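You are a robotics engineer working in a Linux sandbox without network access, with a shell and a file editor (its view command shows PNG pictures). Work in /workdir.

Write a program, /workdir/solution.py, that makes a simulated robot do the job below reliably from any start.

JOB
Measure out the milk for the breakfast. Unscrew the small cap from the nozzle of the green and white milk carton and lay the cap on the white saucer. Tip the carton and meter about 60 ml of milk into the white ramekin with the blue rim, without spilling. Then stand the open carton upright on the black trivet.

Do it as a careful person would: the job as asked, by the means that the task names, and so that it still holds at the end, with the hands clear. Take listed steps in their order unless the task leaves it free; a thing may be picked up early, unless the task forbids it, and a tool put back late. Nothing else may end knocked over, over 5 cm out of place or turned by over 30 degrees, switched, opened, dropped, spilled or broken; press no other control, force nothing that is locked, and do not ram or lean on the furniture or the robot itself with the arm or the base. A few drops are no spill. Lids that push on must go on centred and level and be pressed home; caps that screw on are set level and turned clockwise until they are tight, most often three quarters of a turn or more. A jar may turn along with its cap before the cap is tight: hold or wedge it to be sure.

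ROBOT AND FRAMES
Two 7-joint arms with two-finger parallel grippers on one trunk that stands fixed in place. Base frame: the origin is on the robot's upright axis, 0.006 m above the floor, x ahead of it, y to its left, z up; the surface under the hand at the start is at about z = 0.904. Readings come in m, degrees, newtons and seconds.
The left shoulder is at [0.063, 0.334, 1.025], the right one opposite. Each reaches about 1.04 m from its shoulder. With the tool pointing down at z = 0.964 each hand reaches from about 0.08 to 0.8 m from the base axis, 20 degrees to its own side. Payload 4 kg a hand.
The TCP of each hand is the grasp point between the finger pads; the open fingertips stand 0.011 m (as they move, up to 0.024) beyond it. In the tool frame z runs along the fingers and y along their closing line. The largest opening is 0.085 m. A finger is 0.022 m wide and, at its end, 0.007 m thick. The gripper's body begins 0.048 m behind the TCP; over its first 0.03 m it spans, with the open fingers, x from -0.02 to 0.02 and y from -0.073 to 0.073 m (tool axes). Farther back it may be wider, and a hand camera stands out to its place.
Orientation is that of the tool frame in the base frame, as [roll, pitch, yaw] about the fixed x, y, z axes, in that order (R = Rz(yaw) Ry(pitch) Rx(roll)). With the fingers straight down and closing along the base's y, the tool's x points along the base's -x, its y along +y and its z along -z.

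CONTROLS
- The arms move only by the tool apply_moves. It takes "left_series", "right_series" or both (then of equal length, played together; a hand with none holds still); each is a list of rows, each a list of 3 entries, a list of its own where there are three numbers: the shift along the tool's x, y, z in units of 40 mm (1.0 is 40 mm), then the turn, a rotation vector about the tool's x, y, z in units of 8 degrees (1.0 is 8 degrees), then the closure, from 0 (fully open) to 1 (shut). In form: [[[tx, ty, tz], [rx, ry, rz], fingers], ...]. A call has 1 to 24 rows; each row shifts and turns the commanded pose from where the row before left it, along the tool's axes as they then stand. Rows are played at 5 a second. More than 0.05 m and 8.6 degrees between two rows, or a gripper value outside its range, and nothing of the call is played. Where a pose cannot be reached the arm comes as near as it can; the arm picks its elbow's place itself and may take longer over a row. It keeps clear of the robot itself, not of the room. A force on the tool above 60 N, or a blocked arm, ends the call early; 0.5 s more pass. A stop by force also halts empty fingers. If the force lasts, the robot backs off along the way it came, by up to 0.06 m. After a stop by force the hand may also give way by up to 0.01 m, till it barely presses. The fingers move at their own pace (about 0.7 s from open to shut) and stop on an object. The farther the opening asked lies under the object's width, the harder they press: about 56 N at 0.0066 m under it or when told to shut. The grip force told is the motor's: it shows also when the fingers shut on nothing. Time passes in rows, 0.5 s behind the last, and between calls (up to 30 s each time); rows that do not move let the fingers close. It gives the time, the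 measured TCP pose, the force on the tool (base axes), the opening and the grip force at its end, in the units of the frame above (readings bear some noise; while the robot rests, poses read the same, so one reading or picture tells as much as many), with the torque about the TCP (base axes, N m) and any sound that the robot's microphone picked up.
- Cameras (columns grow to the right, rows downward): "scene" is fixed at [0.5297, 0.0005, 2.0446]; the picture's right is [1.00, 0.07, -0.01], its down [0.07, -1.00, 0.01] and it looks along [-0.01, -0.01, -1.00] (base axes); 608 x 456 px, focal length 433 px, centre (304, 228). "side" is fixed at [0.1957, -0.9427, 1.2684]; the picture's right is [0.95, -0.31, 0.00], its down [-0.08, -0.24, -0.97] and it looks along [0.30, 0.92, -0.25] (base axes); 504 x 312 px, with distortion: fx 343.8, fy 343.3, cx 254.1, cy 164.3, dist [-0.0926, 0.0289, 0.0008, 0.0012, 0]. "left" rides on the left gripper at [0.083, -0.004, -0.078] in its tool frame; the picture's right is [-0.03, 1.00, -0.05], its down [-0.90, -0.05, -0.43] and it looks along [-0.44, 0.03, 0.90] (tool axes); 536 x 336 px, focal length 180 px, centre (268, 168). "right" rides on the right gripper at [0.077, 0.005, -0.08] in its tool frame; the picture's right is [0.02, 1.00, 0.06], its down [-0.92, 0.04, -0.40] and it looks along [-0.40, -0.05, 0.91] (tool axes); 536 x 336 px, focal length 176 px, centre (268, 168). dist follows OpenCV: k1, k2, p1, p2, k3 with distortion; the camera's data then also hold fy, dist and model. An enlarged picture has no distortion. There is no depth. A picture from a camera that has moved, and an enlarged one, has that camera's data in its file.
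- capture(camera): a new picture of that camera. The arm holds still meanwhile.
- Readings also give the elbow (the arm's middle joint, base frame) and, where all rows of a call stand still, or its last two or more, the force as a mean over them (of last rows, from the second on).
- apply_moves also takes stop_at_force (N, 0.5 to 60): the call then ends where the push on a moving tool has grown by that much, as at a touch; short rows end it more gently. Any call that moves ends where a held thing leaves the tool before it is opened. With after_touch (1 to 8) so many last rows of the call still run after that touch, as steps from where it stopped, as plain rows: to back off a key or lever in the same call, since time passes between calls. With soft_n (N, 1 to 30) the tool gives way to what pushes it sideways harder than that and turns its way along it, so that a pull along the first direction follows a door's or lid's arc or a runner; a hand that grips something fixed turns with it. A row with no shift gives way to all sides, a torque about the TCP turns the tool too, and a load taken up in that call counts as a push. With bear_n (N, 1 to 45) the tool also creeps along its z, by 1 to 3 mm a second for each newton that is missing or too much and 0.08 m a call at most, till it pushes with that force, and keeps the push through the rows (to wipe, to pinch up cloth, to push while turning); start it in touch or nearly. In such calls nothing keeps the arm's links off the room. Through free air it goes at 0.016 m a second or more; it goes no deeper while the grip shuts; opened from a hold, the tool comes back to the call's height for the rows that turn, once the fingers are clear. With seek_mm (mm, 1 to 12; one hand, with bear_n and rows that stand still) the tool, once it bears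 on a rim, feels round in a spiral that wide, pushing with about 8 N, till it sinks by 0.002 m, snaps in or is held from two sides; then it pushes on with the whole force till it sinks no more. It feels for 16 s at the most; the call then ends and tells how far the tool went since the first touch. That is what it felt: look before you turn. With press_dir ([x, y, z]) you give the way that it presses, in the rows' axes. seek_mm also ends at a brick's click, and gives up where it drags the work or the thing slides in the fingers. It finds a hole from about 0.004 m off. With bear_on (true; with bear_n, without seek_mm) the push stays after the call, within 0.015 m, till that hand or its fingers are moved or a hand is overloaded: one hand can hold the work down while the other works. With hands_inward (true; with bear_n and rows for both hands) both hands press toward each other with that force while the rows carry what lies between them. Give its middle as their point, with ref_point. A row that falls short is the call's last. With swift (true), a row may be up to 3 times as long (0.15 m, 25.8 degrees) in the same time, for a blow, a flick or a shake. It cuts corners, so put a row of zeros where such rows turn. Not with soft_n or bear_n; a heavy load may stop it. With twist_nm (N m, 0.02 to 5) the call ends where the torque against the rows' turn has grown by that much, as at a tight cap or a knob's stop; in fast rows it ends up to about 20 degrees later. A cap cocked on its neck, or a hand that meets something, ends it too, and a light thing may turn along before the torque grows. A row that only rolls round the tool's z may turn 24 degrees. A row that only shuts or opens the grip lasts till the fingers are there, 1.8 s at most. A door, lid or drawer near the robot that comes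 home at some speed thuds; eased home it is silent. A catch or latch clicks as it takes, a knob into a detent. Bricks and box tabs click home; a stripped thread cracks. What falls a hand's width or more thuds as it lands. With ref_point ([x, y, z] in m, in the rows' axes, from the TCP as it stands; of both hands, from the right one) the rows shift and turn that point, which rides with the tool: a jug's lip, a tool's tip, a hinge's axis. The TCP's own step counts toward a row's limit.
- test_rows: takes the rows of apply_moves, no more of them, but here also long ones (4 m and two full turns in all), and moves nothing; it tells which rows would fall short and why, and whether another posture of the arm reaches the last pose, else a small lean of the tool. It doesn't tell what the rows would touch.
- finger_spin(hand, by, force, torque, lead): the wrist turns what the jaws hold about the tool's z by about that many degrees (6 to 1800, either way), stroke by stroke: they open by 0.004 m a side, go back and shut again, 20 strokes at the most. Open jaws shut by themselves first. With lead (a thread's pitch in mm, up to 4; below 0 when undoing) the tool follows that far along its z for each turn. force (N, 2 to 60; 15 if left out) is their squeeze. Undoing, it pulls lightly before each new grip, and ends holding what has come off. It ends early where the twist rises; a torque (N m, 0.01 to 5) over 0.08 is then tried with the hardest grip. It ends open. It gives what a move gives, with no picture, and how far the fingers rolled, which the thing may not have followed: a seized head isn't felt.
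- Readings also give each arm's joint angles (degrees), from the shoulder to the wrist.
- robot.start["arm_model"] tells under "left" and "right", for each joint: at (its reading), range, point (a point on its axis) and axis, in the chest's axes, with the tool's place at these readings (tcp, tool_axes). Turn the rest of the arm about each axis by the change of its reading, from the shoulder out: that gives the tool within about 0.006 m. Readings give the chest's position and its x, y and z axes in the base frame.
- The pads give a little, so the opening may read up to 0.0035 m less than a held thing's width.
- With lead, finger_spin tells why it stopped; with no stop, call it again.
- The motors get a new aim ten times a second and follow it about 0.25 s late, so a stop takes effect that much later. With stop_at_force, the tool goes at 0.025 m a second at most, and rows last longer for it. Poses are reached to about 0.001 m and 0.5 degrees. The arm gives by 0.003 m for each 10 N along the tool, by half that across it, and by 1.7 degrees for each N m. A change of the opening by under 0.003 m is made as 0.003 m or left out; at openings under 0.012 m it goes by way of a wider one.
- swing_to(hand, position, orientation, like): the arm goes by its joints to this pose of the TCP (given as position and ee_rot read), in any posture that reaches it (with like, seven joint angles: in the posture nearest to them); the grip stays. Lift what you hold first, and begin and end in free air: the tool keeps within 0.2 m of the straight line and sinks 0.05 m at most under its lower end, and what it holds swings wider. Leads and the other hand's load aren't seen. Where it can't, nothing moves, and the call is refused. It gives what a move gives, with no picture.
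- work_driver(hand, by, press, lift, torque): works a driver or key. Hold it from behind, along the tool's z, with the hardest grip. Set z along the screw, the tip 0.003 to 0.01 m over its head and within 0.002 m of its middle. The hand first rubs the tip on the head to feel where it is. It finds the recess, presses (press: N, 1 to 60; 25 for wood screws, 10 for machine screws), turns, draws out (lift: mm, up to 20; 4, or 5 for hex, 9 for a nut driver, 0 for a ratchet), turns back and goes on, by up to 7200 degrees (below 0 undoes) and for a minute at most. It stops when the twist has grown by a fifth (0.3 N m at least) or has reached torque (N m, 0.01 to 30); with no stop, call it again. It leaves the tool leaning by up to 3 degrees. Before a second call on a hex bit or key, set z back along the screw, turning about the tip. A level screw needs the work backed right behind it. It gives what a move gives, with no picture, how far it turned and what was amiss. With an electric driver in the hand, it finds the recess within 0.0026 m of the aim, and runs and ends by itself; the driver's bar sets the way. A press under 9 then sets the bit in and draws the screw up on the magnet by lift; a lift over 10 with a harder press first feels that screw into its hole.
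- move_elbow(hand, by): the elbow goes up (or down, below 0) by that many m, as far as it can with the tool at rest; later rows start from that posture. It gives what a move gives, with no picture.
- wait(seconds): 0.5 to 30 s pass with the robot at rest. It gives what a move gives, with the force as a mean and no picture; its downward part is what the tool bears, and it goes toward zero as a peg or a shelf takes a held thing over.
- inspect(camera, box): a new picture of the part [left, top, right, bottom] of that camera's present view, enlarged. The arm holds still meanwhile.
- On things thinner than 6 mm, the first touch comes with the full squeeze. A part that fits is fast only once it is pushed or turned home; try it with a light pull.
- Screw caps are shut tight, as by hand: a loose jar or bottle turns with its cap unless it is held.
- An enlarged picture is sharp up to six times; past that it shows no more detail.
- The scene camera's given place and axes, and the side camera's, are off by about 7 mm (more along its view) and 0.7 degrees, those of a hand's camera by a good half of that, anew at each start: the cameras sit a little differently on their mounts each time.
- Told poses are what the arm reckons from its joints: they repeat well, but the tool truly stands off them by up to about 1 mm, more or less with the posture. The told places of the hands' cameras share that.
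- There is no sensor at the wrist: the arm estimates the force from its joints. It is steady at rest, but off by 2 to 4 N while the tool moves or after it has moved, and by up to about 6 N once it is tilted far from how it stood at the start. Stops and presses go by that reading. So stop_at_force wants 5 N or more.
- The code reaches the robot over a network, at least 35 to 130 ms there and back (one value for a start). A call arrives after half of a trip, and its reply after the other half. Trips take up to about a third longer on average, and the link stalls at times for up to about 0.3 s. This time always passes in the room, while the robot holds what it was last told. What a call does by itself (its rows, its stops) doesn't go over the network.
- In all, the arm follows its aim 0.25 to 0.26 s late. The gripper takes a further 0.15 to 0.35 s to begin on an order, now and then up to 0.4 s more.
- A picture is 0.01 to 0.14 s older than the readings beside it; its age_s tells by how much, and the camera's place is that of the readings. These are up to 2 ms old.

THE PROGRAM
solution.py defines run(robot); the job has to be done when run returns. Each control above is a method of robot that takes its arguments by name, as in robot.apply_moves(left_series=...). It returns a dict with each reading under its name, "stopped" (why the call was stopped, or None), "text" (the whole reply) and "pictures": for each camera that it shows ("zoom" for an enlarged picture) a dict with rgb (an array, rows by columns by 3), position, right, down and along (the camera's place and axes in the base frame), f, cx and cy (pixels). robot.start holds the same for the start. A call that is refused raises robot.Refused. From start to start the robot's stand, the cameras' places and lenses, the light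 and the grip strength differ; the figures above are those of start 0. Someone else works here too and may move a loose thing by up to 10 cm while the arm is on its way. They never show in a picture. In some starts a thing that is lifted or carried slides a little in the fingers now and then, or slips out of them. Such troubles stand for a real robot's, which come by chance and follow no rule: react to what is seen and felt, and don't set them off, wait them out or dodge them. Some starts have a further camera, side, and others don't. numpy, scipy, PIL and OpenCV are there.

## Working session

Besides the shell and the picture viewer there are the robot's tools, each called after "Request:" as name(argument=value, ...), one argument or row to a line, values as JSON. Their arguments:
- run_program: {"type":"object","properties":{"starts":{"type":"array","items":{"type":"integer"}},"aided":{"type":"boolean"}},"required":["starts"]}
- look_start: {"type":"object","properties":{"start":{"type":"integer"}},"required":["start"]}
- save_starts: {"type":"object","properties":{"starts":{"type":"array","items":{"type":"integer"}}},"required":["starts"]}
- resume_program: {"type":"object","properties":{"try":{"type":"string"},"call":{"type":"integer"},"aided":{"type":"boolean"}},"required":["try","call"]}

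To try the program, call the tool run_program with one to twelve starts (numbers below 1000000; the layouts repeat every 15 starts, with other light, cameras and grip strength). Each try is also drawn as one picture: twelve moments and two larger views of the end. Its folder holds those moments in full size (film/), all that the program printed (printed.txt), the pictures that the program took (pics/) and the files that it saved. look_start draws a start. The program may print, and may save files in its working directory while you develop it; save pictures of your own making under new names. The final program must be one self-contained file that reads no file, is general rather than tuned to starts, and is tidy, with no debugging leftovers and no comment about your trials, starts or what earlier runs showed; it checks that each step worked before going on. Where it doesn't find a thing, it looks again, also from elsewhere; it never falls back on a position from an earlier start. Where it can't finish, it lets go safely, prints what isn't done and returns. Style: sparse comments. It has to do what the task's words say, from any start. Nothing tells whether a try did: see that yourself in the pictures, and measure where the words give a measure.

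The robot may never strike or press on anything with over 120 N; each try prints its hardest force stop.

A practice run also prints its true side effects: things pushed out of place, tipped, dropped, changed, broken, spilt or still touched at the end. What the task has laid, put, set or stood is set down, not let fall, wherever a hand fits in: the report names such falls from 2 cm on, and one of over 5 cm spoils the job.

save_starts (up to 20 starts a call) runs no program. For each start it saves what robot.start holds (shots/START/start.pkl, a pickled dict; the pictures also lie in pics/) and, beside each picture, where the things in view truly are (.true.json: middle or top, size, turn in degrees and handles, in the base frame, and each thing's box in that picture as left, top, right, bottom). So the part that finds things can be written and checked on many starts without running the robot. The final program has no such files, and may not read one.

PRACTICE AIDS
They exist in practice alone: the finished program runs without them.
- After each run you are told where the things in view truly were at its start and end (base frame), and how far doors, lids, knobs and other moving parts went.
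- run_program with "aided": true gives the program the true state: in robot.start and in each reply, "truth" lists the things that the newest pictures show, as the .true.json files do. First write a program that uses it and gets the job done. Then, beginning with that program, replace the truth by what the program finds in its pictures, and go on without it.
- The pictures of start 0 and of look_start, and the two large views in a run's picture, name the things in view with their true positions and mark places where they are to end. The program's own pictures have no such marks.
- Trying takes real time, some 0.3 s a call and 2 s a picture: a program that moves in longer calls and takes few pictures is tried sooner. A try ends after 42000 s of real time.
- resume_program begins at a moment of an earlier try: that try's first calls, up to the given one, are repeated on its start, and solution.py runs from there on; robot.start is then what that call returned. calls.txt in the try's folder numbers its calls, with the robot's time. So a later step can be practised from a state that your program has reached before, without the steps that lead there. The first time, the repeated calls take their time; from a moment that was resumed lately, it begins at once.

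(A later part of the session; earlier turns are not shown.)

```bash
cd /workdir; cut -c1-170 runs/009*/log.txt | tail -n +9
```

```text
#28 take_carton l t30.2 (3s) [ 0.4457 -0.2764  1.1417] F [0.5, 0.0, -1.7] w 0.0851 0.1 [ 70  50 -24  75 -68 -90  60]
confirm carton ['left', 'right'] [ 0.5352 -0.2877  1.0796 -7.1584] q 0.78 seen 1.57 off [0.2 0.3]
#31 take_carton l t33.0 (2s) [ 0.4761 -0.2804  1.0168] F [-0.3, -0.4, 0.2] w 0.0851 0.1 [ 68  62 -22  76 -64 -90  47]
confirm carton ['left', 'right'] [ 0.5352 -0.2879  1.0798 -7.0464] q 0.78 seen 1.57 off [0.2 0.1]
#34 take_carton l t35.2 (2s) [ 0.5205 -0.2855  1.0166] F [1.0, 0.0, -0.8] w 0.0851 0.1 [ 65  63 -20  72 -62 -85  50]
#35 close_on_carton l t36.9 (1s) [ 0.5204 -0.2856  1.0167] F [1.1, 0.0, -0.8] w 0.0664 0.1 [ 65  63 -20  72 -62 -85  50]
#36 close_on_carton l t38.5 (2s) [ 0.5204 -0.2855  1.0167] F [1.1, 0.1, -0.8] w 0.0599 3.7 [ 65  63 -20  72 -62 -85  50]
#37 close_on_carton l t40.0 (2s) [ 0.5201 -0.2855  1.0167] F [0.6, 0.2, -0.4] w 0.0589 22.9 [ 65  63 -20  72 -62 -85  50]
#38 unscrew r t42.1 (3s) [ 0.4199 -0.4198  1.1995] F [1.2, -1.4, 0.5] w 0.0425 0.2 [-23   9 -12  68   2 102 -58]
#39 unscrew r t44.7 (4s) [ 0.5358 -0.2877  1.1405] F [-0.8, -2.6, 0.1] w 0.0425 0.1 [ -5  24 -18  59   7  98 -80]
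confirm carton ['left', 'right'] [ 0.5358 -0.2873  1.0796 -6.4368] q 0.82 seen 1.51 off [0.8 0.7]
flange [ 0.5352 -0.2876  1.0805 -6.4368] (np.float64(0.7628805670939701), np.float64(1.4791666666666667)) off [0.2 0.4] 0.17798987519999987
#44 unscrew r t46.0 (2s) [ 0.5346 -0.2881  1.1249] F [0.5, -1.9, 0.9] w 0.0425 0.1 [ -5  24 -18  63   7  94 -80]
#45 unscrew r t47.7 (3s) [ 0.5356 -0.2878  1.1094] F [-0.1, -2.2, 1.3] w 0.0425 0.0 [ -6  24 -18  66   7  91 -80]
#46 unscrew r t75.2 (49s) [ 0.535  -0.2882  1.119 ] F [0.4, -0.1, -0.3] w 0.0272 51.9 [-27  35 -66  63  32  99 171] fingers rolled: -450.0 strokes: 3 stopped: it has come
#47 unscrew r t76.8 (3s) [ 0.535  -0.2875  1.1325] F [0.1, -0.4, 0.1] w 0.0272 26.9 [-26  34 -66  61  32 101 171]
#48 lay_cap r t77.7 (2s) [ 0.5351 -0.2876  1.1531] F [0.6, 0.1, 0.9] w 0.0272 27.5 [-24  34 -65  56  32 106 172]
confirm saucer ['scene', 'left', 'right'] [ 0.7366 -0.1833  0.9215  0.075 ] q 0.96 seen 1.17 off [-0.4  0.7]
   TRUTH moved lid [0.535, -0.288, 1.131] 82.0 -> [0.744, -0.18, 1.122] -29.0 21
#52 lay_cap r t83.4 (9s) [ 0.7365 -0.1825  1.1423] F [-0.4, -0.3, 0.8] w 0.0272 27.4 [  3  45 -37  31  30  88  69]
   TRUTH moved lid [0.744, -0.18, 1.122] -29.0 -> [0.74, -0.182, 1.002] -28.0 9
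#53 lay_cap r t85.2 (3s) [ 0.7365 -0.1836  1.0228] F [1.2, -0.1, 0.7] w 0.0272 28.0 [  4  55 -37  30  32  91  68]
confirm saucer ['right'] [ 0.736  -0.183   0.9215  0.075 ] q 0.86 seen 0.75 off [-1.  1.]
#55 lay_cap r t87.0 (3s) [ 0.7358 -0.1835  0.954 ] F [0.7, 1.6, 0.7] w 0.0272 27.1 [  4  60 -36  30  31  90  68]
#56 lay_cap r t90.2 (5s) [ 0.7356 -0.1825  0.9363] F [1.7, -0.2, 2.6] w 0.0272 27.6 [  4  62 -35  30  31  89  68] stopped in row 13 (right hand): the force on the tool ch
#57 lay_cap r t91.2 (2s) [ 0.7358 -0.1824  0.9369] F [1.7, 0.0, 2.1] w 0.0272 27.6 [  4  62 -35  30  31  89  68]
#58 lay_cap r t92.8 (2s) [ 0.7358 -0.1825  0.9369] F [1.7, 0.0, 2.2] w 0.04 0.0 [  4  62 -35  30  31  89  68]
#59 lay_cap r t94.7 (3s) [ 0.736  -0.1833  1.002 ] F [0.6, -0.8, 0.8] w 0.04 0.0 [  4  57 -35  29  30  91  69]
#61 lay_cap r t97.0 (3s) [ 0.7361 -0.1831  1.1536] F [0.1, -0.3, -0.1] w 0.04 0.0 [  3  44 -36  30  29  88  69]
#62 park_right r t101.7 (7s) [ 0.5652 -0.4077  1.1535] F [0.1, 0.7, -0.2] w 0.04 0.0 [-19  31 -23  47  12 104   1]
#63 park_right r t105.7 (6s) [ 0.2809 -0.6006  1.2028] F [1.6, 0.6, 1.3] w 0.04 0.1 [-51   6   0  72   0 103 -39]
hold [ 0.0009  0.0002 -0.0004  0.    ] 0.0 0.7713222001728258 [0.0638 0.0002 0.0152] true centre in tool [-0.0204  0.0004  0.0153] tilt 0
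#65 lift_carton l t107.9 (3s) [ 0.5205 -0.2854  1.0743] F [0.6, 0.7, -4.5] w 0.0589 23.2 [ 65  58 -21  71 -64 -83  55]
hold [ 0.0009 -0.     -0.0006  0.    ] 0.0 0.7532428440294767 [0.0638 0.0002 0.0152] true centre in tool [-0.0202  0.0008  0.0148] tilt 0
confirm ramekin ['scene', 'left'] [0.6653 0.0638 0.9645 0.0422] q 0.61 seen 1.57 off [ 0.3 -0.2]
   TRUTH moved shelf stable milk carton [0.535, -0.288, 1.054] -7.0 -> [0.666, -0.056, 1.055] 15.0 0
#69 pour l t111.5 (4s) [ 0.6508 -0.0596  1.0748] F [0.0, -0.7, -5.0] w 0.0589 23.4 [ 49  52 -16  83 -70 -87  48]
confirm ramekin ['scene'] [0.6653 0.0638 0.9645 0.0422] q 0.56 seen 1.00 off [ 0.3 -0.2]
hold [ 0.0015 -0.     -0.0006  0.    ] 0.0 0.7771641580682052 [0.0638 0.0002 0.0152] true centre in tool [-0.0198  0.0004  0.0156] tilt 0
confirm trivet ['scene', 'right'] [ 0.4326 -0.4557  0.9195  0.0816] q 0.75 seen 1.73 off [1.6 0.3]
   TRUTH moved shelf stable milk carton [0.666, -0.056, 1.054] 15.0 -> [0.433, -0.456, 1.052] -50.0 0
#74 stand_carton l t116.8 (7s) [ 0.4239 -0.4441  1.0725] F [1.0, 0.0, -4.1] w 0.0589 23.3 [ 59  55 -25  80 -29 -55  40]
confirm trivet ['scene', 'right'] [ 0.4302 -0.4541  0.9195  0.0834] q 0.71 seen 0.93 off [-0.8  1.9]
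hold [ 0.0012 -0.0001 -0.0003  0.    ] 0.0 0.7870813168977436 [0.0638 0.0002 0.0152] true centre in tool [-0.0205  0.0008  0.015 ] tilt 0
#78 stand_carton l t118.8 (3s) [ 0.4206 -0.4436  1.0452] F [0.5, 0.3, -4.0] w 0.0589 23.1 [ 60  57 -25  81 -27 -58  37]
#79 stand_carton l t121.7 (4s) [ 0.4205 -0.4423  1.0336] F [1.7, -0.2, -1.5] w 0.0589 23.3 [ 60  58 -24  81 -26 -59  36] stopped in row 12 (left hand): the force on the t
#80 stand_carton l t123.5 (2s) [ 0.4205 -0.4424  1.0335] F [1.3, 0.5, -1.4] w 0.0851 0.0 [ 60  58 -24  81 -26 -59  36]
#81 stand_carton l t125.5 (1s) [ 0.3824 -0.3963  1.0437] F [-0.9, -0.6, -1.3] w 0.0851 0.0 [ 60  53 -25  94 -27 -66  34]
#82 stand_carton l t127.4 (2s) [ 0.3573 -0.3649  1.1634] F [1.2, 0.0, -2.5] w 0.0851 0.1 [ 59  38 -29  97 -37 -58  42]
confirm carton ['scene', 'left', 'right'] [  0.4302  -0.4546   1.0967 -49.888 ] q 0.90 seen 2.16 off [0.2 0.4]
#1 survey r t11.2 (8s) [ 0.4196 -0.4198  1.1999] F [-0.7, 1.6, -2.3] w 0.0851 0.1 [-24   9 -13  68   2 103 -58]
#2 survey l t21.3 (7s) [0.4601 0.0598 1.2102] F [-0.4, 1.6, -1.4] w 0.0851 0.1 [ 40   5 -27 134 -63 -70  38]
calibrate 543 0.13 [920.8  -6.8   3.7   2.5   2.7  -8.9  -2.1  -0.6  -0.8  -8.4   2.4  12.9  -0.1   4.1  -6.1  13.7  16.5 -16.1   4.7]
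calibrate 989 0.1 [918.2  -5.5   4.7   4.    2.9 -10.2   1.8   0.1  -1.7  -7.6   2.4  11.8   3.8   2.9  -4.1  11.6  16.3 -14.3   8.5]
confirm carton ['scene', 'left', 'right'] [ 0.5522 -0.2845  1.0952 -6.3546] q 0.81 seen 2.32 off [-0.8 -0.5]
confirm saucer ['scene', 'right'] [ 0.4959 -0.4484  0.9372  0.0742] q 0.92 seen 1.94 off [-0.1 -0.4]
confirm trivet ['scene', 'left', 'right'] [ 0.7758 -0.179   0.9352  0.0865] q 0.71 seen 2.43 off [-0.2  1. ]
confirm ramekin ['scene', 'left'] [0.6967 0.1076 0.9802 0.0422] q 0.70 seen 1.81 off [-1.3 -0.4]
#28 take_carton l t31.4 (3s) [ 0.4631 -0.2745  1.1576] F [-1.3, 1.1, 0.1] w 0.0851 0.0 [ 68  49 -24  73 -68 -88  62]
confirm carton ['left', 'right'] [ 0.5521 -0.2841  1.0949 -6.6345] q 0.65 seen 1.66 off [-0.9 -0.1]
#31 take_carton l t34.2 (2s) [ 0.4923 -0.2766  1.0319] F [-3.0, 0.7, -0.1] w 0.0851 0.1 [ 67  60 -21  75 -64 -88  49]
confirm carton ['left', 'right'] [ 0.552  -0.2839  1.0949 -6.3359] q 0.60 seen 1.66 off [-1.   0.1]
#34 take_carton l t36.5 (2s) [ 0.5381 -0.2824  1.032 ] F [-1.6, 0.8, -1.3] w 0.0851 0.2 [ 64  62 -20  71 -62 -83  51]
#35 close_on_carton l t38.2 (1s) [ 0.5379 -0.2824  1.0319] F [-1.6, 0.8, -1.2] w 0.0666 0.0 [ 64  62 -20  71 -62 -83  51]
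#36 close_on_carton l t39.8 (2s) [ 0.5379 -0.2824  1.0319] F [-1.7, 0.8, -1.1] w 0.0602 2.3 [ 64  62 -20  71 -62 -83  51]
#37 close_on_carton l t41.2 (2s) [ 0.5378 -0.2824  1.032 ] F [-1.8, 0.8, -1.2] w 0.0595 10.2 [ 64  62 -20  71 -62 -83  51]
#38 close_on_carton l t42.8 (3s) [ 0.5378 -0.2824  1.032 ] F [-1.8, 0.9, -0.9] w 0.0589 17.4 [ 64  62 -20  71 -62 -83  51]
#39 unscrew r t44.5 (3s) [ 0.4196 -0.4199  1.1999] F [-1.7, -1.2, -1.7] w 0.0422 0.0 [-24  10 -13  68   2 103 -58]
#40 unscrew r t46.9 (4s) [ 0.5532 -0.2836  1.1558] F [-1.0, 2.4, -0.7] w 0.0422 0.0 [ -2  27 -16  52   7 102 -80]
confirm carton ['left', 'right'] [ 0.5531 -0.2851  1.0948 -7.3679] q 0.55 seen 1.54 off [ 0.1 -1.1]
flange [ 0.5517 -0.2856  1.0948 -7.3679] (np.float64(0.3449524355606294), np.float64(1.4791666666666667)) off [-1.3 -1.6] 0.17658755200000054
#45 unscrew r t48.3 (2s) [ 0.5529 -0.2864  1.1393] F [-0.8, 3.5, -2.5] w 0.0422 0.0 [ -3  27 -16  56   7  98 -80]
#46 unscrew r t50.1 (3s) [ 0.5527 -0.285   1.1243] F [-0.8, 0.5, 0.7] w 0.0422 0.0 [ -3  26 -16  59   7  96 -80]
#47 unscrew r t77.5 (56s) [ 0.5521 -0.2841  1.1326] F [-1.2, -0.1, -1.3] w 0.0272 32.3 [-21  35 -60  56  31 102 163] fingers rolled: -440.0 strokes: 3 stopped: it has com
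#48 unscrew r t79.1 (3s) [ 0.5521 -0.2836  1.1466] F [-1.1, 0.8, -1.5] w 0.0272 19.7 [-20  35 -60  53  31 105 164]
#49 lay_cap r t80.1 (2s) [ 0.552  -0.2833  1.1685] F [-1.2, 2.1, -0.1] w 0.0272 19.9 [-18  36 -59  47  32 110 165]
confirm saucer ['scene', 'right'] [ 0.4961 -0.4487  0.9372  0.0742] q 0.91 seen 1.71 off [ 0.1 -0.7]
   TRUTH moved lid [0.552, -0.284, 1.147] 74.0 -> [0.533, -0.341, 1.144] -28.0 1
#52 lay_cap r t84.5 (8s) [ 0.5328 -0.3411  1.1647] F [-0.1, 0.7, 0.7] w 0.0272 19.5 [-20  27 -37  54  16 103  78]
   TRUTH moved lid [0.533, -0.341, 1.144] -28.0 -> [0.514, -0.397, 1.14] -128.0 1
#53 lay_cap r t88.4 (8s) [ 0.5137 -0.397   1.1612] F [-0.7, 0.5, -0.6] w 0.0272 19.9 [-18  22 -16  59   6 100  -8]
   TRUTH moved lid [0.514, -0.397, 1.14] -128.0 -> [0.496, -0.449, 1.138] 139.0 0
#54 lay_cap r t92.4 (8s) [ 0.4956 -0.4488  1.1588] F [-1.5, 0.3, -1.0] w 0.0272 19.3 [-15  19   1  62   0  98 -89]
#55 lay_cap r t94.4 (4s) [ 0.496  -0.4483  1.038 ] F [-2.0, 0.1, 0.0] w 0.0272 19.8 [-14  20   1  83   0  77 -89]
confirm saucer ['right'] [ 0.4957 -0.4488  0.9372  0.0749] q 0.85 seen 0.81 off [-0.3 -0.8]
#57 lay_cap r t96.2 (4s) [ 0.4955 -0.4487  0.9702] F [-1.7, 2.5, -0.5] w 0.0272 19.8 [-14  23   2  91  -1  66 -89]
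#58 lay_cap r t99.9 (7s) [ 0.4959 -0.4489  0.9496] F [-0.6, 1.9, -0.4] w 0.0272 19.3 [-14  24   2  94  -1  62 -89] stopped in row 15 (right hand): the force on the tool c
#59 lay_cap r t100.8 (2s) [ 0.4962 -0.4491  0.9509] F [-1.0, 1.5, -1.4] w 0.0272 19.9 [-14  24   2  94  -1  62 -89]
#60 lay_cap r t102.4 (2s) [ 0.4962 -0.4491  0.9509] F [-1.0, 1.3, -1.3] w 0.0403 0.1 [-14  24   2  94  -1  62 -89]
#61 lay_cap r t104.4 (3s) [ 0.4953 -0.4487  1.0178] F [-0.2, 1.9, -1.0] w 0.0403 0.1 [-14  21   2  86  -1  73 -89]
#63 lay_cap r t106.7 (3s) [ 0.4959 -0.4489  1.1688] F [-0.5, 2.4, -1.2] w 0.0403 0.0 [-13  20   4  60  -1 101 -88]
#64 park_right r t109.5 (5s) [ 0.279  -0.5991  1.2174] F [-0.5, 0.2, -1.4] w 0.0403 0.0 [-39   6  15  69  -2 106 -37]
hold [0.0004 0.0004 0.0003 0.    ] 0.0 0.4957889757658306 [0.0629 0.0008 0.0152] true centre in tool [-0.0208 -0.0005  0.0159] tilt 0
#66 lift_carton l t111.7 (4s) [ 0.5375 -0.2828  1.0894] F [-1.3, 0.8, -4.1] w 0.0589 17.4 [ 64  56 -21  70 -64 -81  57]
hold [-0.0015 -0.0008 -0.0001  0.    ] 0.0 0.4210477628205952 [0.0629 0.0008 0.0152] true centre in tool [-0.0213  0.0004  0.0158] tilt 0
confirm ramekin ['scene', 'left'] [0.6965 0.1075 0.9802 0.0422] q 0.60 seen 1.48 off [-1.5 -0.5]
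   TRUTH moved shelf stable milk carton [0.553, -0.285, 1.069] -6.0 -> [0.697, -0.011, 1.07] 16.0 0
#70 pour l t115.8 (6s) [ 0.6819 -0.0155  1.0906] F [-1.3, 1.5, -4.6] w 0.0589 17.4 [ 44  49 -15  86 -68 -82  46]
confirm ramekin ['scene'] [0.6966 0.1075 0.9802 0.0422] q 0.56 seen 1.00 off [-1.4 -0.5]
hold [ 0.0016  0.0004 -0.0007  0.    ] 0.0 0.5637514716700504 [0.0629 0.0008 0.0152] true centre in tool [-0.0216 -0.0004  0.0158] tilt 0
confirm trivet ['scene', 'right'] [ 0.7741 -0.1801  0.9352  0.0876] q 0.75 seen 1.67 off [-1.9 -0.1]
   TRUTH moved shelf stable milk carton [0.697, -0.011, 1.069] 16.0 -> [0.774, -0.179, 1.069] -43.0 0
#75 stand_carton l t119.7 (5s) [ 0.7633 -0.1681  1.0903] F [-1.8, 2.8, -2.5] w 0.0589 16.9 [ 16  53 -27  81  16 -38   9]
confirm trivet ['scene', 'right'] [ 0.7761 -0.1808  0.9352  0.0855] q 0.73 seen 1.02 off [ 0.1 -0.8]
hold [0.0018 0.0004 0.     0.    ] -0.7 0.6519984195106908 [0.0629 0.0008 0.0152] true centre in tool [-0.0213  0.0005  0.0153] tilt 0
#79 stand_carton l t121.7 (3s) [ 0.7665 -0.1703  1.0619] F [-1.3, 2.3, -2.5] w 0.0589 17.4 [ 16  56 -27  80  18 -40   9]
#80 stand_carton l t124.9 (5s) [ 0.7655 -0.17    1.0492] F [-0.5, 1.8, 0.4] w 0.0589 16.9 [ 16  58 -28  81  18 -41  10] stopped in row 13 (left hand): the force on the to
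#81 stand_carton l t126.5 (2s) [ 0.7655 -0.17    1.0492] F [-1.0, 2.3, 0.4] w 0.0851 0.0 [ 16  58 -28  81  18 -41  10]
#82 stand_carton l t128.5 (1s) [ 0.7221 -0.1286  1.0594] F [-0.5, 1.6, 0.3] w 0.0851 0.0 [ 12  52 -28  94  18 -48  11]
#83 stand_carton l t130.4 (2s) [ 0.6931 -0.1012  1.1793] F [-1.5, 3.3, -1.6] w 0.0851 0.1 [  7  36 -32  97  17 -37   5]
confirm carton ['scene', 'left', 'right'] [  0.7761  -0.1808   1.112  -43.5335] q 0.77 seen 2.26 off [-0.9  0.2]
#1 survey r t10.9 (7s) [ 0.42   -0.4196  1.2005] F [1.2, 0.2, -1.0] w 0.0851 0.0 [-23   9 -11  68   2 103 -58]
#2 survey l t20.4 (7s) [0.46   0.0595 1.2095] F [0.4, 2.9, -0.5] w 0.0851 0.0 [ 42   5 -26 134 -63 -71  38]
calibrate 685 0.17 [903.7   0.8  -1.5  -6.1  -1.4   0.9  -3.7   0.7  -4.1   6.1  -2.2  -0.5   0.2   5.4   3.5 -12.3   1.9   2.   -4. ]
calibrate 1226 0.13 [903.9   0.8  -1.2  -6.2  -0.8   0.9  -4.    0.6  -3.9   6.   -1.8  -0.3  -0.    6.3   2.6 -12.2   1.3   1.3  -4.1]
confirm carton ['scene'] [ 0.5322 -0.0887  1.0889  6.583 ] q 0.90 seen 1.00 off [1.2 4.3]
confirm saucer ['scene', 'right'] [ 0.4804 -0.2804  0.9229  0.0747] q 0.84 seen 1.77 off [0.4 0.6]
confirm trivet ['scene', 'left', 'right'] [0.6913 0.0292 0.9209 0.0892] q 0.83 seen 2.18 off [1.3 1.2]
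confirm ramekin ['scene'] [0.5807 0.2947 0.9659 0.0422] q 0.52 seen 1.00 off [-0.3  0.7]
#25 take_carton l t30.0 (2s) [ 0.4422 -0.0991  1.1516] F [0.3, 4.7, -1.3] w 0.0851 0.0 [  64   38  -26   98  -80 -101   48]
confirm carton ['left'] [ 0.5247 -0.0932  1.0859  6.9376] q 0.69 seen 0.97 off [-6.3 -0.2]
#27 take_carton l t31.2 (1s) [ 0.4353 -0.1034  1.1483] F [0.3, 2.2, -1.0] w 0.0851 0.1 [  66   39  -25   97  -80 -103   48]
confirm carton ['left'] [ 0.5269 -0.0941  1.085   5.1322] q 0.81 seen 1.00 off [-4.1 -1.1]
#29 take_carton l t34.0 (2s) [ 0.4677 -0.0992  1.0217] F [1.5, 3.9, -1.5] w 0.0851 0.0 [  63   52  -22  102  -75 -102   31]
confirm carton ['left'] [ 0.5316 -0.0933  1.0821  6.7012] q 0.78 seen 1.00 off [ 0.6 -0.3]
#31 take_carton l t36.1 (2s) [ 0.5167 -0.0951  1.0192] F [-0.2, 3.9, -0.7] w 0.0851 0.0 [ 59  53 -20  99 -72 -98  33]
#32 close_on_carton l t38.0 (1s) [ 0.5165 -0.0952  1.0192] F [-0.2, 3.9, -0.7] w 0.0663 0.0 [ 59  53 -20  99 -72 -98  33]
#33 close_on_carton l t39.4 (2s) [ 0.5165 -0.095   1.0193] F [-0.4, 4.6, -0.3] w 0.0601 3.3 [ 59  53 -20  99 -72 -98  33]
#34 close_on_carton l t41.0 (2s) [ 0.5163 -0.095   1.0194] F [-0.6, 4.4, -0.4] w 0.0584 15.2 [ 59  53 -20  99 -72 -98  33]
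#35 unscrew r t42.8 (3s) [ 0.4201 -0.4195  1.2004] F [1.3, -1.9, -0.5] w 0.0422 0.0 [-23   9 -11  68   2 103 -58]
#36 unscrew r t46.2 (5s) [ 0.5311 -0.0935  1.1416] F [1.2, -1.6, 1.5] w 0.0422 0.0 [  18   33  -20   45   11  103 -103]
confirm carton ['left', 'right'] [ 0.5317 -0.0938  1.081   6.4213] q 0.85 seen 1.49 off [-0.3  0.2]
flange [ 0.5318 -0.0938  1.0821  6.4213] (np.float64(0.8468607700232303), np.float64(1.375)) off [-0.2  0.2] 0.17828074239999947
#41 unscrew r t47.9 (2s) [ 0.5319 -0.0945  1.127 ] F [0.6, -0.6, 2.0] w 0.0422 0.1 [  17   33  -22   49   12  100 -103]
#42 unscrew r t49.7 (3s) [ 0.5316 -0.0931  1.1109] F [0.0, -0.7, 2.1] w 0.0422 0.0 [  16   32  -22   53   11   96 -104]
#43 unscrew r t61.8 (25s) [ 0.532  -0.0937  1.1191] F [-0.6, -1.0, -1.1] w 0.0267 59.8 [  2  44 -72  50  44 107 159] fingers rolled: -280.0 strokes: 2 stopped: it has com
#44 unscrew r t63.4 (3s) [ 0.5322 -0.0937  1.1338] F [-0.8, -0.2, -1.1] w 0.0267 31.6 [  3  44 -71  47  44 109 160]
#45 lay_cap r t64.4 (2s) [ 0.5314 -0.0935  1.1537] F [1.2, -1.5, -2.1] w 0.0267 31.6 [  6  43 -70  42  44 113 162]
confirm saucer ['right'] [ 0.4807 -0.2813  0.9229  0.0746] q 0.91 seen 0.71 off [ 0.7 -0.3]
   TRUTH moved lid [0.531, -0.094, 1.132] -73.0 -> [0.514, -0.158, 1.128] 180.0 0
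#47 lay_cap r t69.0 (9s) [ 0.5142 -0.1586  1.1497] F [0.2, 0.6, 0.6] w 0.0267 31.4 [ -3  32 -51  54  25 103  64]
   TRUTH moved lid [0.514, -0.158, 1.128] 180.0 -> [0.498, -0.221, 1.125] 72.0 0
#48 lay_cap r t73.2 (9s) [ 0.4968 -0.2211  1.1461] F [0.5, -1.4, 0.1] w 0.0267 31.5 [ -4  22 -30  64  11  97 -28]
   TRUTH moved lid [0.498, -0.221, 1.125] 72.0 -> [0.481, -0.282, 1.123] -27.0 0
#49 lay_cap r t77.4 (8s) [ 0.4808 -0.2812  1.1446] F [0.9, 0.3, 0.4] w 0.0267 31.9 [   0   15   -9   71    2   94 -113]
#50 lay_cap r t79.4 (4s) [ 0.4803 -0.2812  1.0232] F [-0.6, -1.6, 1.5] w 0.0267 31.3 [  -2   18  -11   90    4   73 -115]
confirm saucer ['right'] [ 0.4804 -0.2801  0.9229  0.0764] q 0.83 seen 0.81 off [0.4 0.9]
#52 lay_cap r t81.4 (4s) [ 0.4804 -0.2802  0.9559] F [-0.8, -2.1, 0.1] w 0.0267 31.8 [  -1   21  -10   98    4   61 -116]
#53 lay_cap r t84.8 (6s) [ 0.4801 -0.2799  0.9371] F [0.7, -1.1, 1.5] w 0.0267 32.0 [  -1   23  -10  100    4   58 -116] stopped in row 14 (right hand): the force on the 
#54 lay_cap r t85.8 (2s) [ 0.48   -0.2796  0.9381] F [0.3, -1.2, 0.4] w 0.0267 31.5 [  -1   23  -10  100    4   58 -116]
#55 lay_cap r t87.6 (3s) [ 0.48   -0.2796  0.9381] F [0.4, -1.3, 0.6] w 0.0399 0.1 [  -1   23  -10  100    4   58 -116]
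#56 lay_cap r t89.6 (3s) [ 0.4799 -0.2803  1.0037] F [0.9, -2.2, -0.9] w 0.0399 0.1 [   0   18  -10   93    3   69 -115]
#58 lay_cap r t92.0 (3s) [ 0.4799 -0.2805  1.1537] F [1.5, -1.4, -1.5] w 0.0399 0.0 [   1   15   -8   69    2   96 -114]
#59 park_right r t95.6 (5s) [ 0.28   -0.5993  1.2032] F [0.7, 0.4, -1.3] w 0.0399 0.1 [-37   6  16  72  -2 103 -37]
hold [ 0.002   0.0002 -0.0011  0.    ] 0.0 0.7466751901726973 [0.0627 0.0006 0.0155] true centre in tool [-0.0214  0.0006  0.0156] tilt 0
#61 lift_carton l t98.1 (3s) [ 0.5163 -0.0948  1.0775] F [1.1, 4.4, -5.3] w 0.0584 14.8 [ 59  46 -20  98 -73 -95  40]
hold [ 0.0016 -0.0003 -0.0008  0.    ] 0.0 0.7475744046662983 [0.0627 0.0006 0.0155] true centre in tool [-0.0215  0.001   0.0157] tilt 0
confirm ramekin ['scene', 'left'] [0.582  0.2968 0.9659 0.0422] q 0.45 seen 1.95 off [1.  2.8]
confirm ramekin ['scene', 'left'] [0.5826 0.2969 0.9659 0.0422] q 0.42 seen 1.96 off [1.6 2.9]
confirm ramekin ['scene', 'left', 'right'] [ 0.8105 -0.535   0.9659  0.0422] q 0.16 seen 2.89 off [ 229.5 -829. ]
confirm ramekin ['scene', 'left', 'right'] [ 0.7409 -0.4248  0.9659  0.0422] q 0.11 seen 3.00 off [ 159.9 -718.8]
confirm ramekin ['scene', 'left', 'right'] [ 0.7831 -0.4672  0.9659  0.0422] q 0.10 seen 3.00 off [ 202.1 -761.2]
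confirm ramekin ['scene', 'left', 'right'] [ 0.7165 -0.4368  0.9659  0.0422] q 0.12 seen 3.00 off [ 135.5 -730.8]
confirm ramekin ['scene', 'left', 'right'] [ 0.7278 -0.5284  0.9659  0.0422] q 0.06 seen 2.67 off [ 146.8 -822.4]
```

```bash
cd /workdir && cat build.sh && wc -l src/* && cat src/a_core.py
```

```text
#!/bin/bash
# ./build.sh dev | final
cd /workdir
if [ "$1" = final ]; then cat src/[a-y]_*.py | grep -v '#DEV' > solution.py; else cat src/[a-z]_*.py > solution.py; fi
python3 -m py_compile solution.py && wc -l solution.py
  230 src/a_core.py
  173 src/b_things.py
  156 src/d_rig.py
  275 src/e_job.py
   54 src/z_dev.py
  888 total
"""Opens the milk carton, meters 60 ml into the ramekin and stands the carton on the trivet.

The left hand holds the carton from the side, camera up, and watches its own pour.
The right hand unscrews the cap from above and lays it on the saucer.
"""
import copy
import itertools
import warnings

import cv2
import numpy as np
from scipy.ndimage import gaussian_filter1d
from scipy.optimize import least_squares
from scipy.spatial.transform import Rotation

UP = np.array([0.0, 0.0, 1.0])
HANDS = ("left", "right")
JAWS_OPEN = 0.085


class Trouble(Exception):
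    """A step cannot be finished."""


# ---------------------------------------------------------------- geometry

def turn(axis, degrees):
    return Rotation.from_rotvec(np.asarray(axis, float) * np.radians(degrees)).as_matrix()


def heading(degrees):
    return turn(UP, degrees)[:, 0]


def bearing(vector):
    return float(np.degrees(np.arctan2(vector[1], vector[0])))


def wrap(degrees, period=360):
    return (degrees + period / 2) % period - period / 2


def apart(a, b):
    return float(np.hypot(a[0] - b[0], a[1] - b[1]))


def at_height(point, z):
    return np.array([point[0], point[1], z])


def pointing_down(yaw):
    """Tool axes with the camera on the side opposite to the heading."""
    return turn(UP, yaw) @ np.diag([-1.0, 1.0, -1.0])


def pointing_level(yaw):
    """Tool axes with the fingers along the heading and the camera on top."""
    return turn(UP, yaw) @ np.array([[0.0, 0, 1], [0, -1, 0], [1, 0, 0]])


def arc(radius, z=0.0, middle=0.0, span=360.0, count=48):
    angles = np.radians(middle + span * ((np.arange(count) + 0.5) / count - 0.5))
    return np.c_[radius * np.cos(angles), radius * np.sin(angles), np.full(count, z)]


def lattice(xs, ys, zs):
    return np.stack(np.meshgrid(xs, ys, zs, indexing="ij"), -1).reshape(-1, 3).astype(float)


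def steps(reach, step):
    count = int(round(reach / step))
    return np.arange(-count, count + 1) * step


def limb(a, b, radius):
    """Points whose hull is about a capsule."""
    ball = np.delete(lattice(*[(-1, 0, 1)] * 3), 13, axis=0)
    ball *= radius / np.linalg.norm(ball, axis=1, keepdims=True)
    return np.vstack([a + ball, b + ball])


# ---------------------------------------------------------------- pictures

def blur(image, sigma):
    return cv2.GaussianBlur(image, (0, 0), sigma)


class View:
    """A picture, its camera, and the hulls of what stands in front of the work."""

    def __init__(self, camera, picture, errors, hulls=()):
        self.camera, self.errors, self.hulls = camera, errors, hulls
        self.rgb = np.asarray(picture["rgb"], np.float32)[..., :3]
        self.f, self.centre = picture["f"], np.array([picture["cx"], picture["cy"]]) - 0.5
        self.told_place = np.asarray(picture["position"], float)
        self.told_axes = Rotation.from_matrix(
            np.column_stack([picture[key] for key in ("right", "down", "along")])).as_matrix()
        self.layers = {}

    def pose(self, error=None):
        error = self.errors[self.camera] if error is None else error
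        return (self.told_place + self.told_axes @ error[:3],
                self.told_axes @ Rotation.from_rotvec(error[3:]).as_matrix())

    @property
    def place(self):
        return self.pose()[0]

    def carry(self, origin, rotation, target):
        """Moves the camera rigidly, so that the origin comes to lie at the target."""
        self.told_place = target + rotation @ (self.told_place - origin)
        self.told_axes = rotation @ self.told_axes
        return self

    def local(self, points):
        place, axes = self.pose()
        return (points - place) @ axes

    def project(self, points):
        local = self.local(points)
        return self.centre + self.f * local[..., :2] / np.maximum(local[..., 2:], 1e-3)

    def on_plane(self, pixels, z, error=None):
        place, axes = self.pose(error)
        rays = np.c_[(np.atleast_2d(pixels) - self.centre) / self.f, np.ones(len(np.atleast_2d(pixels)))] @ axes.T
        return place + rays * ((z - place[2]) / np.minimum(rays[:, 2:], -1e-3))

    def layer(self, name):
        """A measure per pixel; NaN where the robot is in the way."""
        if name not in self.layers:
            red, green, blue = cv2.split(blur(self.rgb, 0.7) + 12)
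            if name == "green":
                image = np.clip(((green - np.maximum(red, blue)) / green - 0.08) / 0.17, 0, 1)
            elif name == "blue":
                image = np.log(blue / red)
            else:
                image = np.log(red + green + blue)
            hidden = np.zeros(image.shape, np.uint8)
            for hull in self.hulls:
                ahead = hull[self.local(hull)[:, 2] > 0.005]
                if len(ahead) > 2:
                    outline = np.clip(self.project(ahead), -2e4, 2e4).astype(np.int32)
                    cv2.fillConvexPoly(hidden, cv2.convexHull(outline), 1)
            self.layers[name] = np.where(hidden, np.nan, image).astype(np.float32)
        return self.layers[name]

    def sample(self, name, points):
        pixels = np.clip(self.project(points), -9, 9999).astype(np.float32).reshape(-1, 2)
        padded = np.pad(pixels, ((0, -len(pixels) % 1024), (0, 0))).reshape(-1, 1024, 2)
        values = cv2.remap(self.layer(name), padded, None, cv2.INTER_LINEAR, borderValue=np.nan)
        return values.ravel()[:len(pixels)].reshape(points.shape[:-1])

    def edge(self, name, curve, width, full):
        """From -1 to 1: how much higher the layer is left of the curve than right of it."""
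        rays = curve - self.place
        right = np.cross(rays, np.gradient(curve, axis=-2))
        pixel = np.linalg.norm(rays, axis=-1, keepdims=True) / self.f
        right *= np.maximum(width, pixel) / np.linalg.norm(right, axis=-1, keepdims=True)
        return np.tanh((self.sample(name, curve - right) - self.sample(name, curve + right)) / full)


def plan_grid(z, step, x=(0.24, 1.0), y=(-0.75, 0.6)):
    xs, ys = np.arange(*x, step), np.arange(*y, step)
    return lattice(xs, ys, [z]).reshape(len(xs), len(ys), 3)


def grain(view, grid, coarse):
    """The view from straight above without its broad shading, and where that is valid."""
    light = view.sample("light", grid)
    rays = view.place - grid
    valid = np.isfinite(light) & (rays[..., 2] > 0.42 * np.linalg.norm(rays, axis=-1))
    light = np.where(valid, light, 0).astype(np.float32)
    weight = valid.astype(np.float32)
    fine = blur(light, 0.8) / (blur(weight, 0.8) + 1e-6)
    return (fine - blur(light, coarse) / (blur(weight, coarse) + 1e-6)) * weight, valid


def matching_patches(first, second, reach, size=28):
    """Grid cells of the first plan and the cells where the second shows the same grain."""
    (a, a_valid), (b, b_valid) = first, second
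    found = []
    for i in range(reach, a.shape[0] - size - reach, size):
        for j in range(reach, a.shape[1] - size - reach, size):
            patch = np.s_[i:i + size, j:j + size]
            if not (a_valid[patch].all() and b_valid[patch].all()):
                continue
            around = b[i - reach:i + size + reach, j - reach:j + size + reach]
            fit = cv2.matchTemplate(around, a[patch], cv2.TM_CCOEFF_NORMED)
            u, v = np.unravel_index(fit.argmax(), fit.shape)
            if fit[u, v] < 0.72 or min(u, v) == 0 or max(u, v) == 2 * reach:
                continue
            near = fit[u - 1:u + 2, v - 1:v + 2]
            slope = np.array([near[2, 1] - near[0, 1], near[1, 2] - near[1, 0]]) / 2
            skew = (near[0, 0] + near[2, 2] - near[0, 2] - near[2, 0]) / 4
            bend = np.array([[near[:, 1] @ (1, -2, 1), skew], [skew, near[1] @ (1, -2, 1)]])
            if np.linalg.eigvalsh(bend).max() < -0.04:
                cell = np.array([i, j]) + size / 2
                found.append([cell, cell + (u - reach, v - reach) - np.linalg.solve(bend, slope)])
    return np.reshape(found, (-1, 2, 2))


def calibrate(views, errors, counter):
    """Finds the counter's height and each camera's mounting error from the grain that the views share."""
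    cameras = sorted(errors)
    spread = np.tile([0.006, 0.006, 0.01, 0.012, 0.012, 0.012], len(cameras))
    for step, reach in ((0.002, 22), (0.0015, 5)):
        grid = plan_grid(counter, step)
        plans = [grain(view, grid, 6) for view in views]
        ties = []
        for (a, plan_a), (b, plan_b) in itertools.combinations(zip(views, plans), 2):
            cells = matching_patches(plan_a, plan_b, reach)
            if len(cells) >= 5:
                points = grid[0, 0] + np.pad(cells * step, ((0, 0), (0, 0), (0, 1)))
                ties.append((a, a.project(points[:, 0]), b, b.project(points[:, 1])))
        if any(sum(len(t[1]) for t in ties if hand in (t[0].camera, t[2].camera)) < 30 for hand in HANDS):
            return None

        def misfit(x):
            guess = dict(zip(cameras, x[1:].reshape(-1, 6)))
            gaps = [a.on_plane(pa, x[0], guess[a.camera]) - b.on_plane(pb, x[0], guess[b.camera])
                    for a, pa, b, pb in ties]
            return np.r_[np.vstack(gaps)[:, :2].ravel() / 0.0007, x[1:] / spread]

        x = np.r_[counter, np.concatenate([errors[c] for c in cameras])]
        for loss in ("soft_l1", "cauchy"):
            x = least_squares(misfit, x, loss=loss, x_scale=0.005, max_nfev=30, ftol=1e-4).x
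        log("calibrate", len(misfit(x)) // 2, np.median(abs(misfit(x))).round(2), (x * 1000).round(1))  #DEV
        counter = x[0]
        errors.update(zip(cameras, x[1:].reshape(-1, 6)))
    return counter
```

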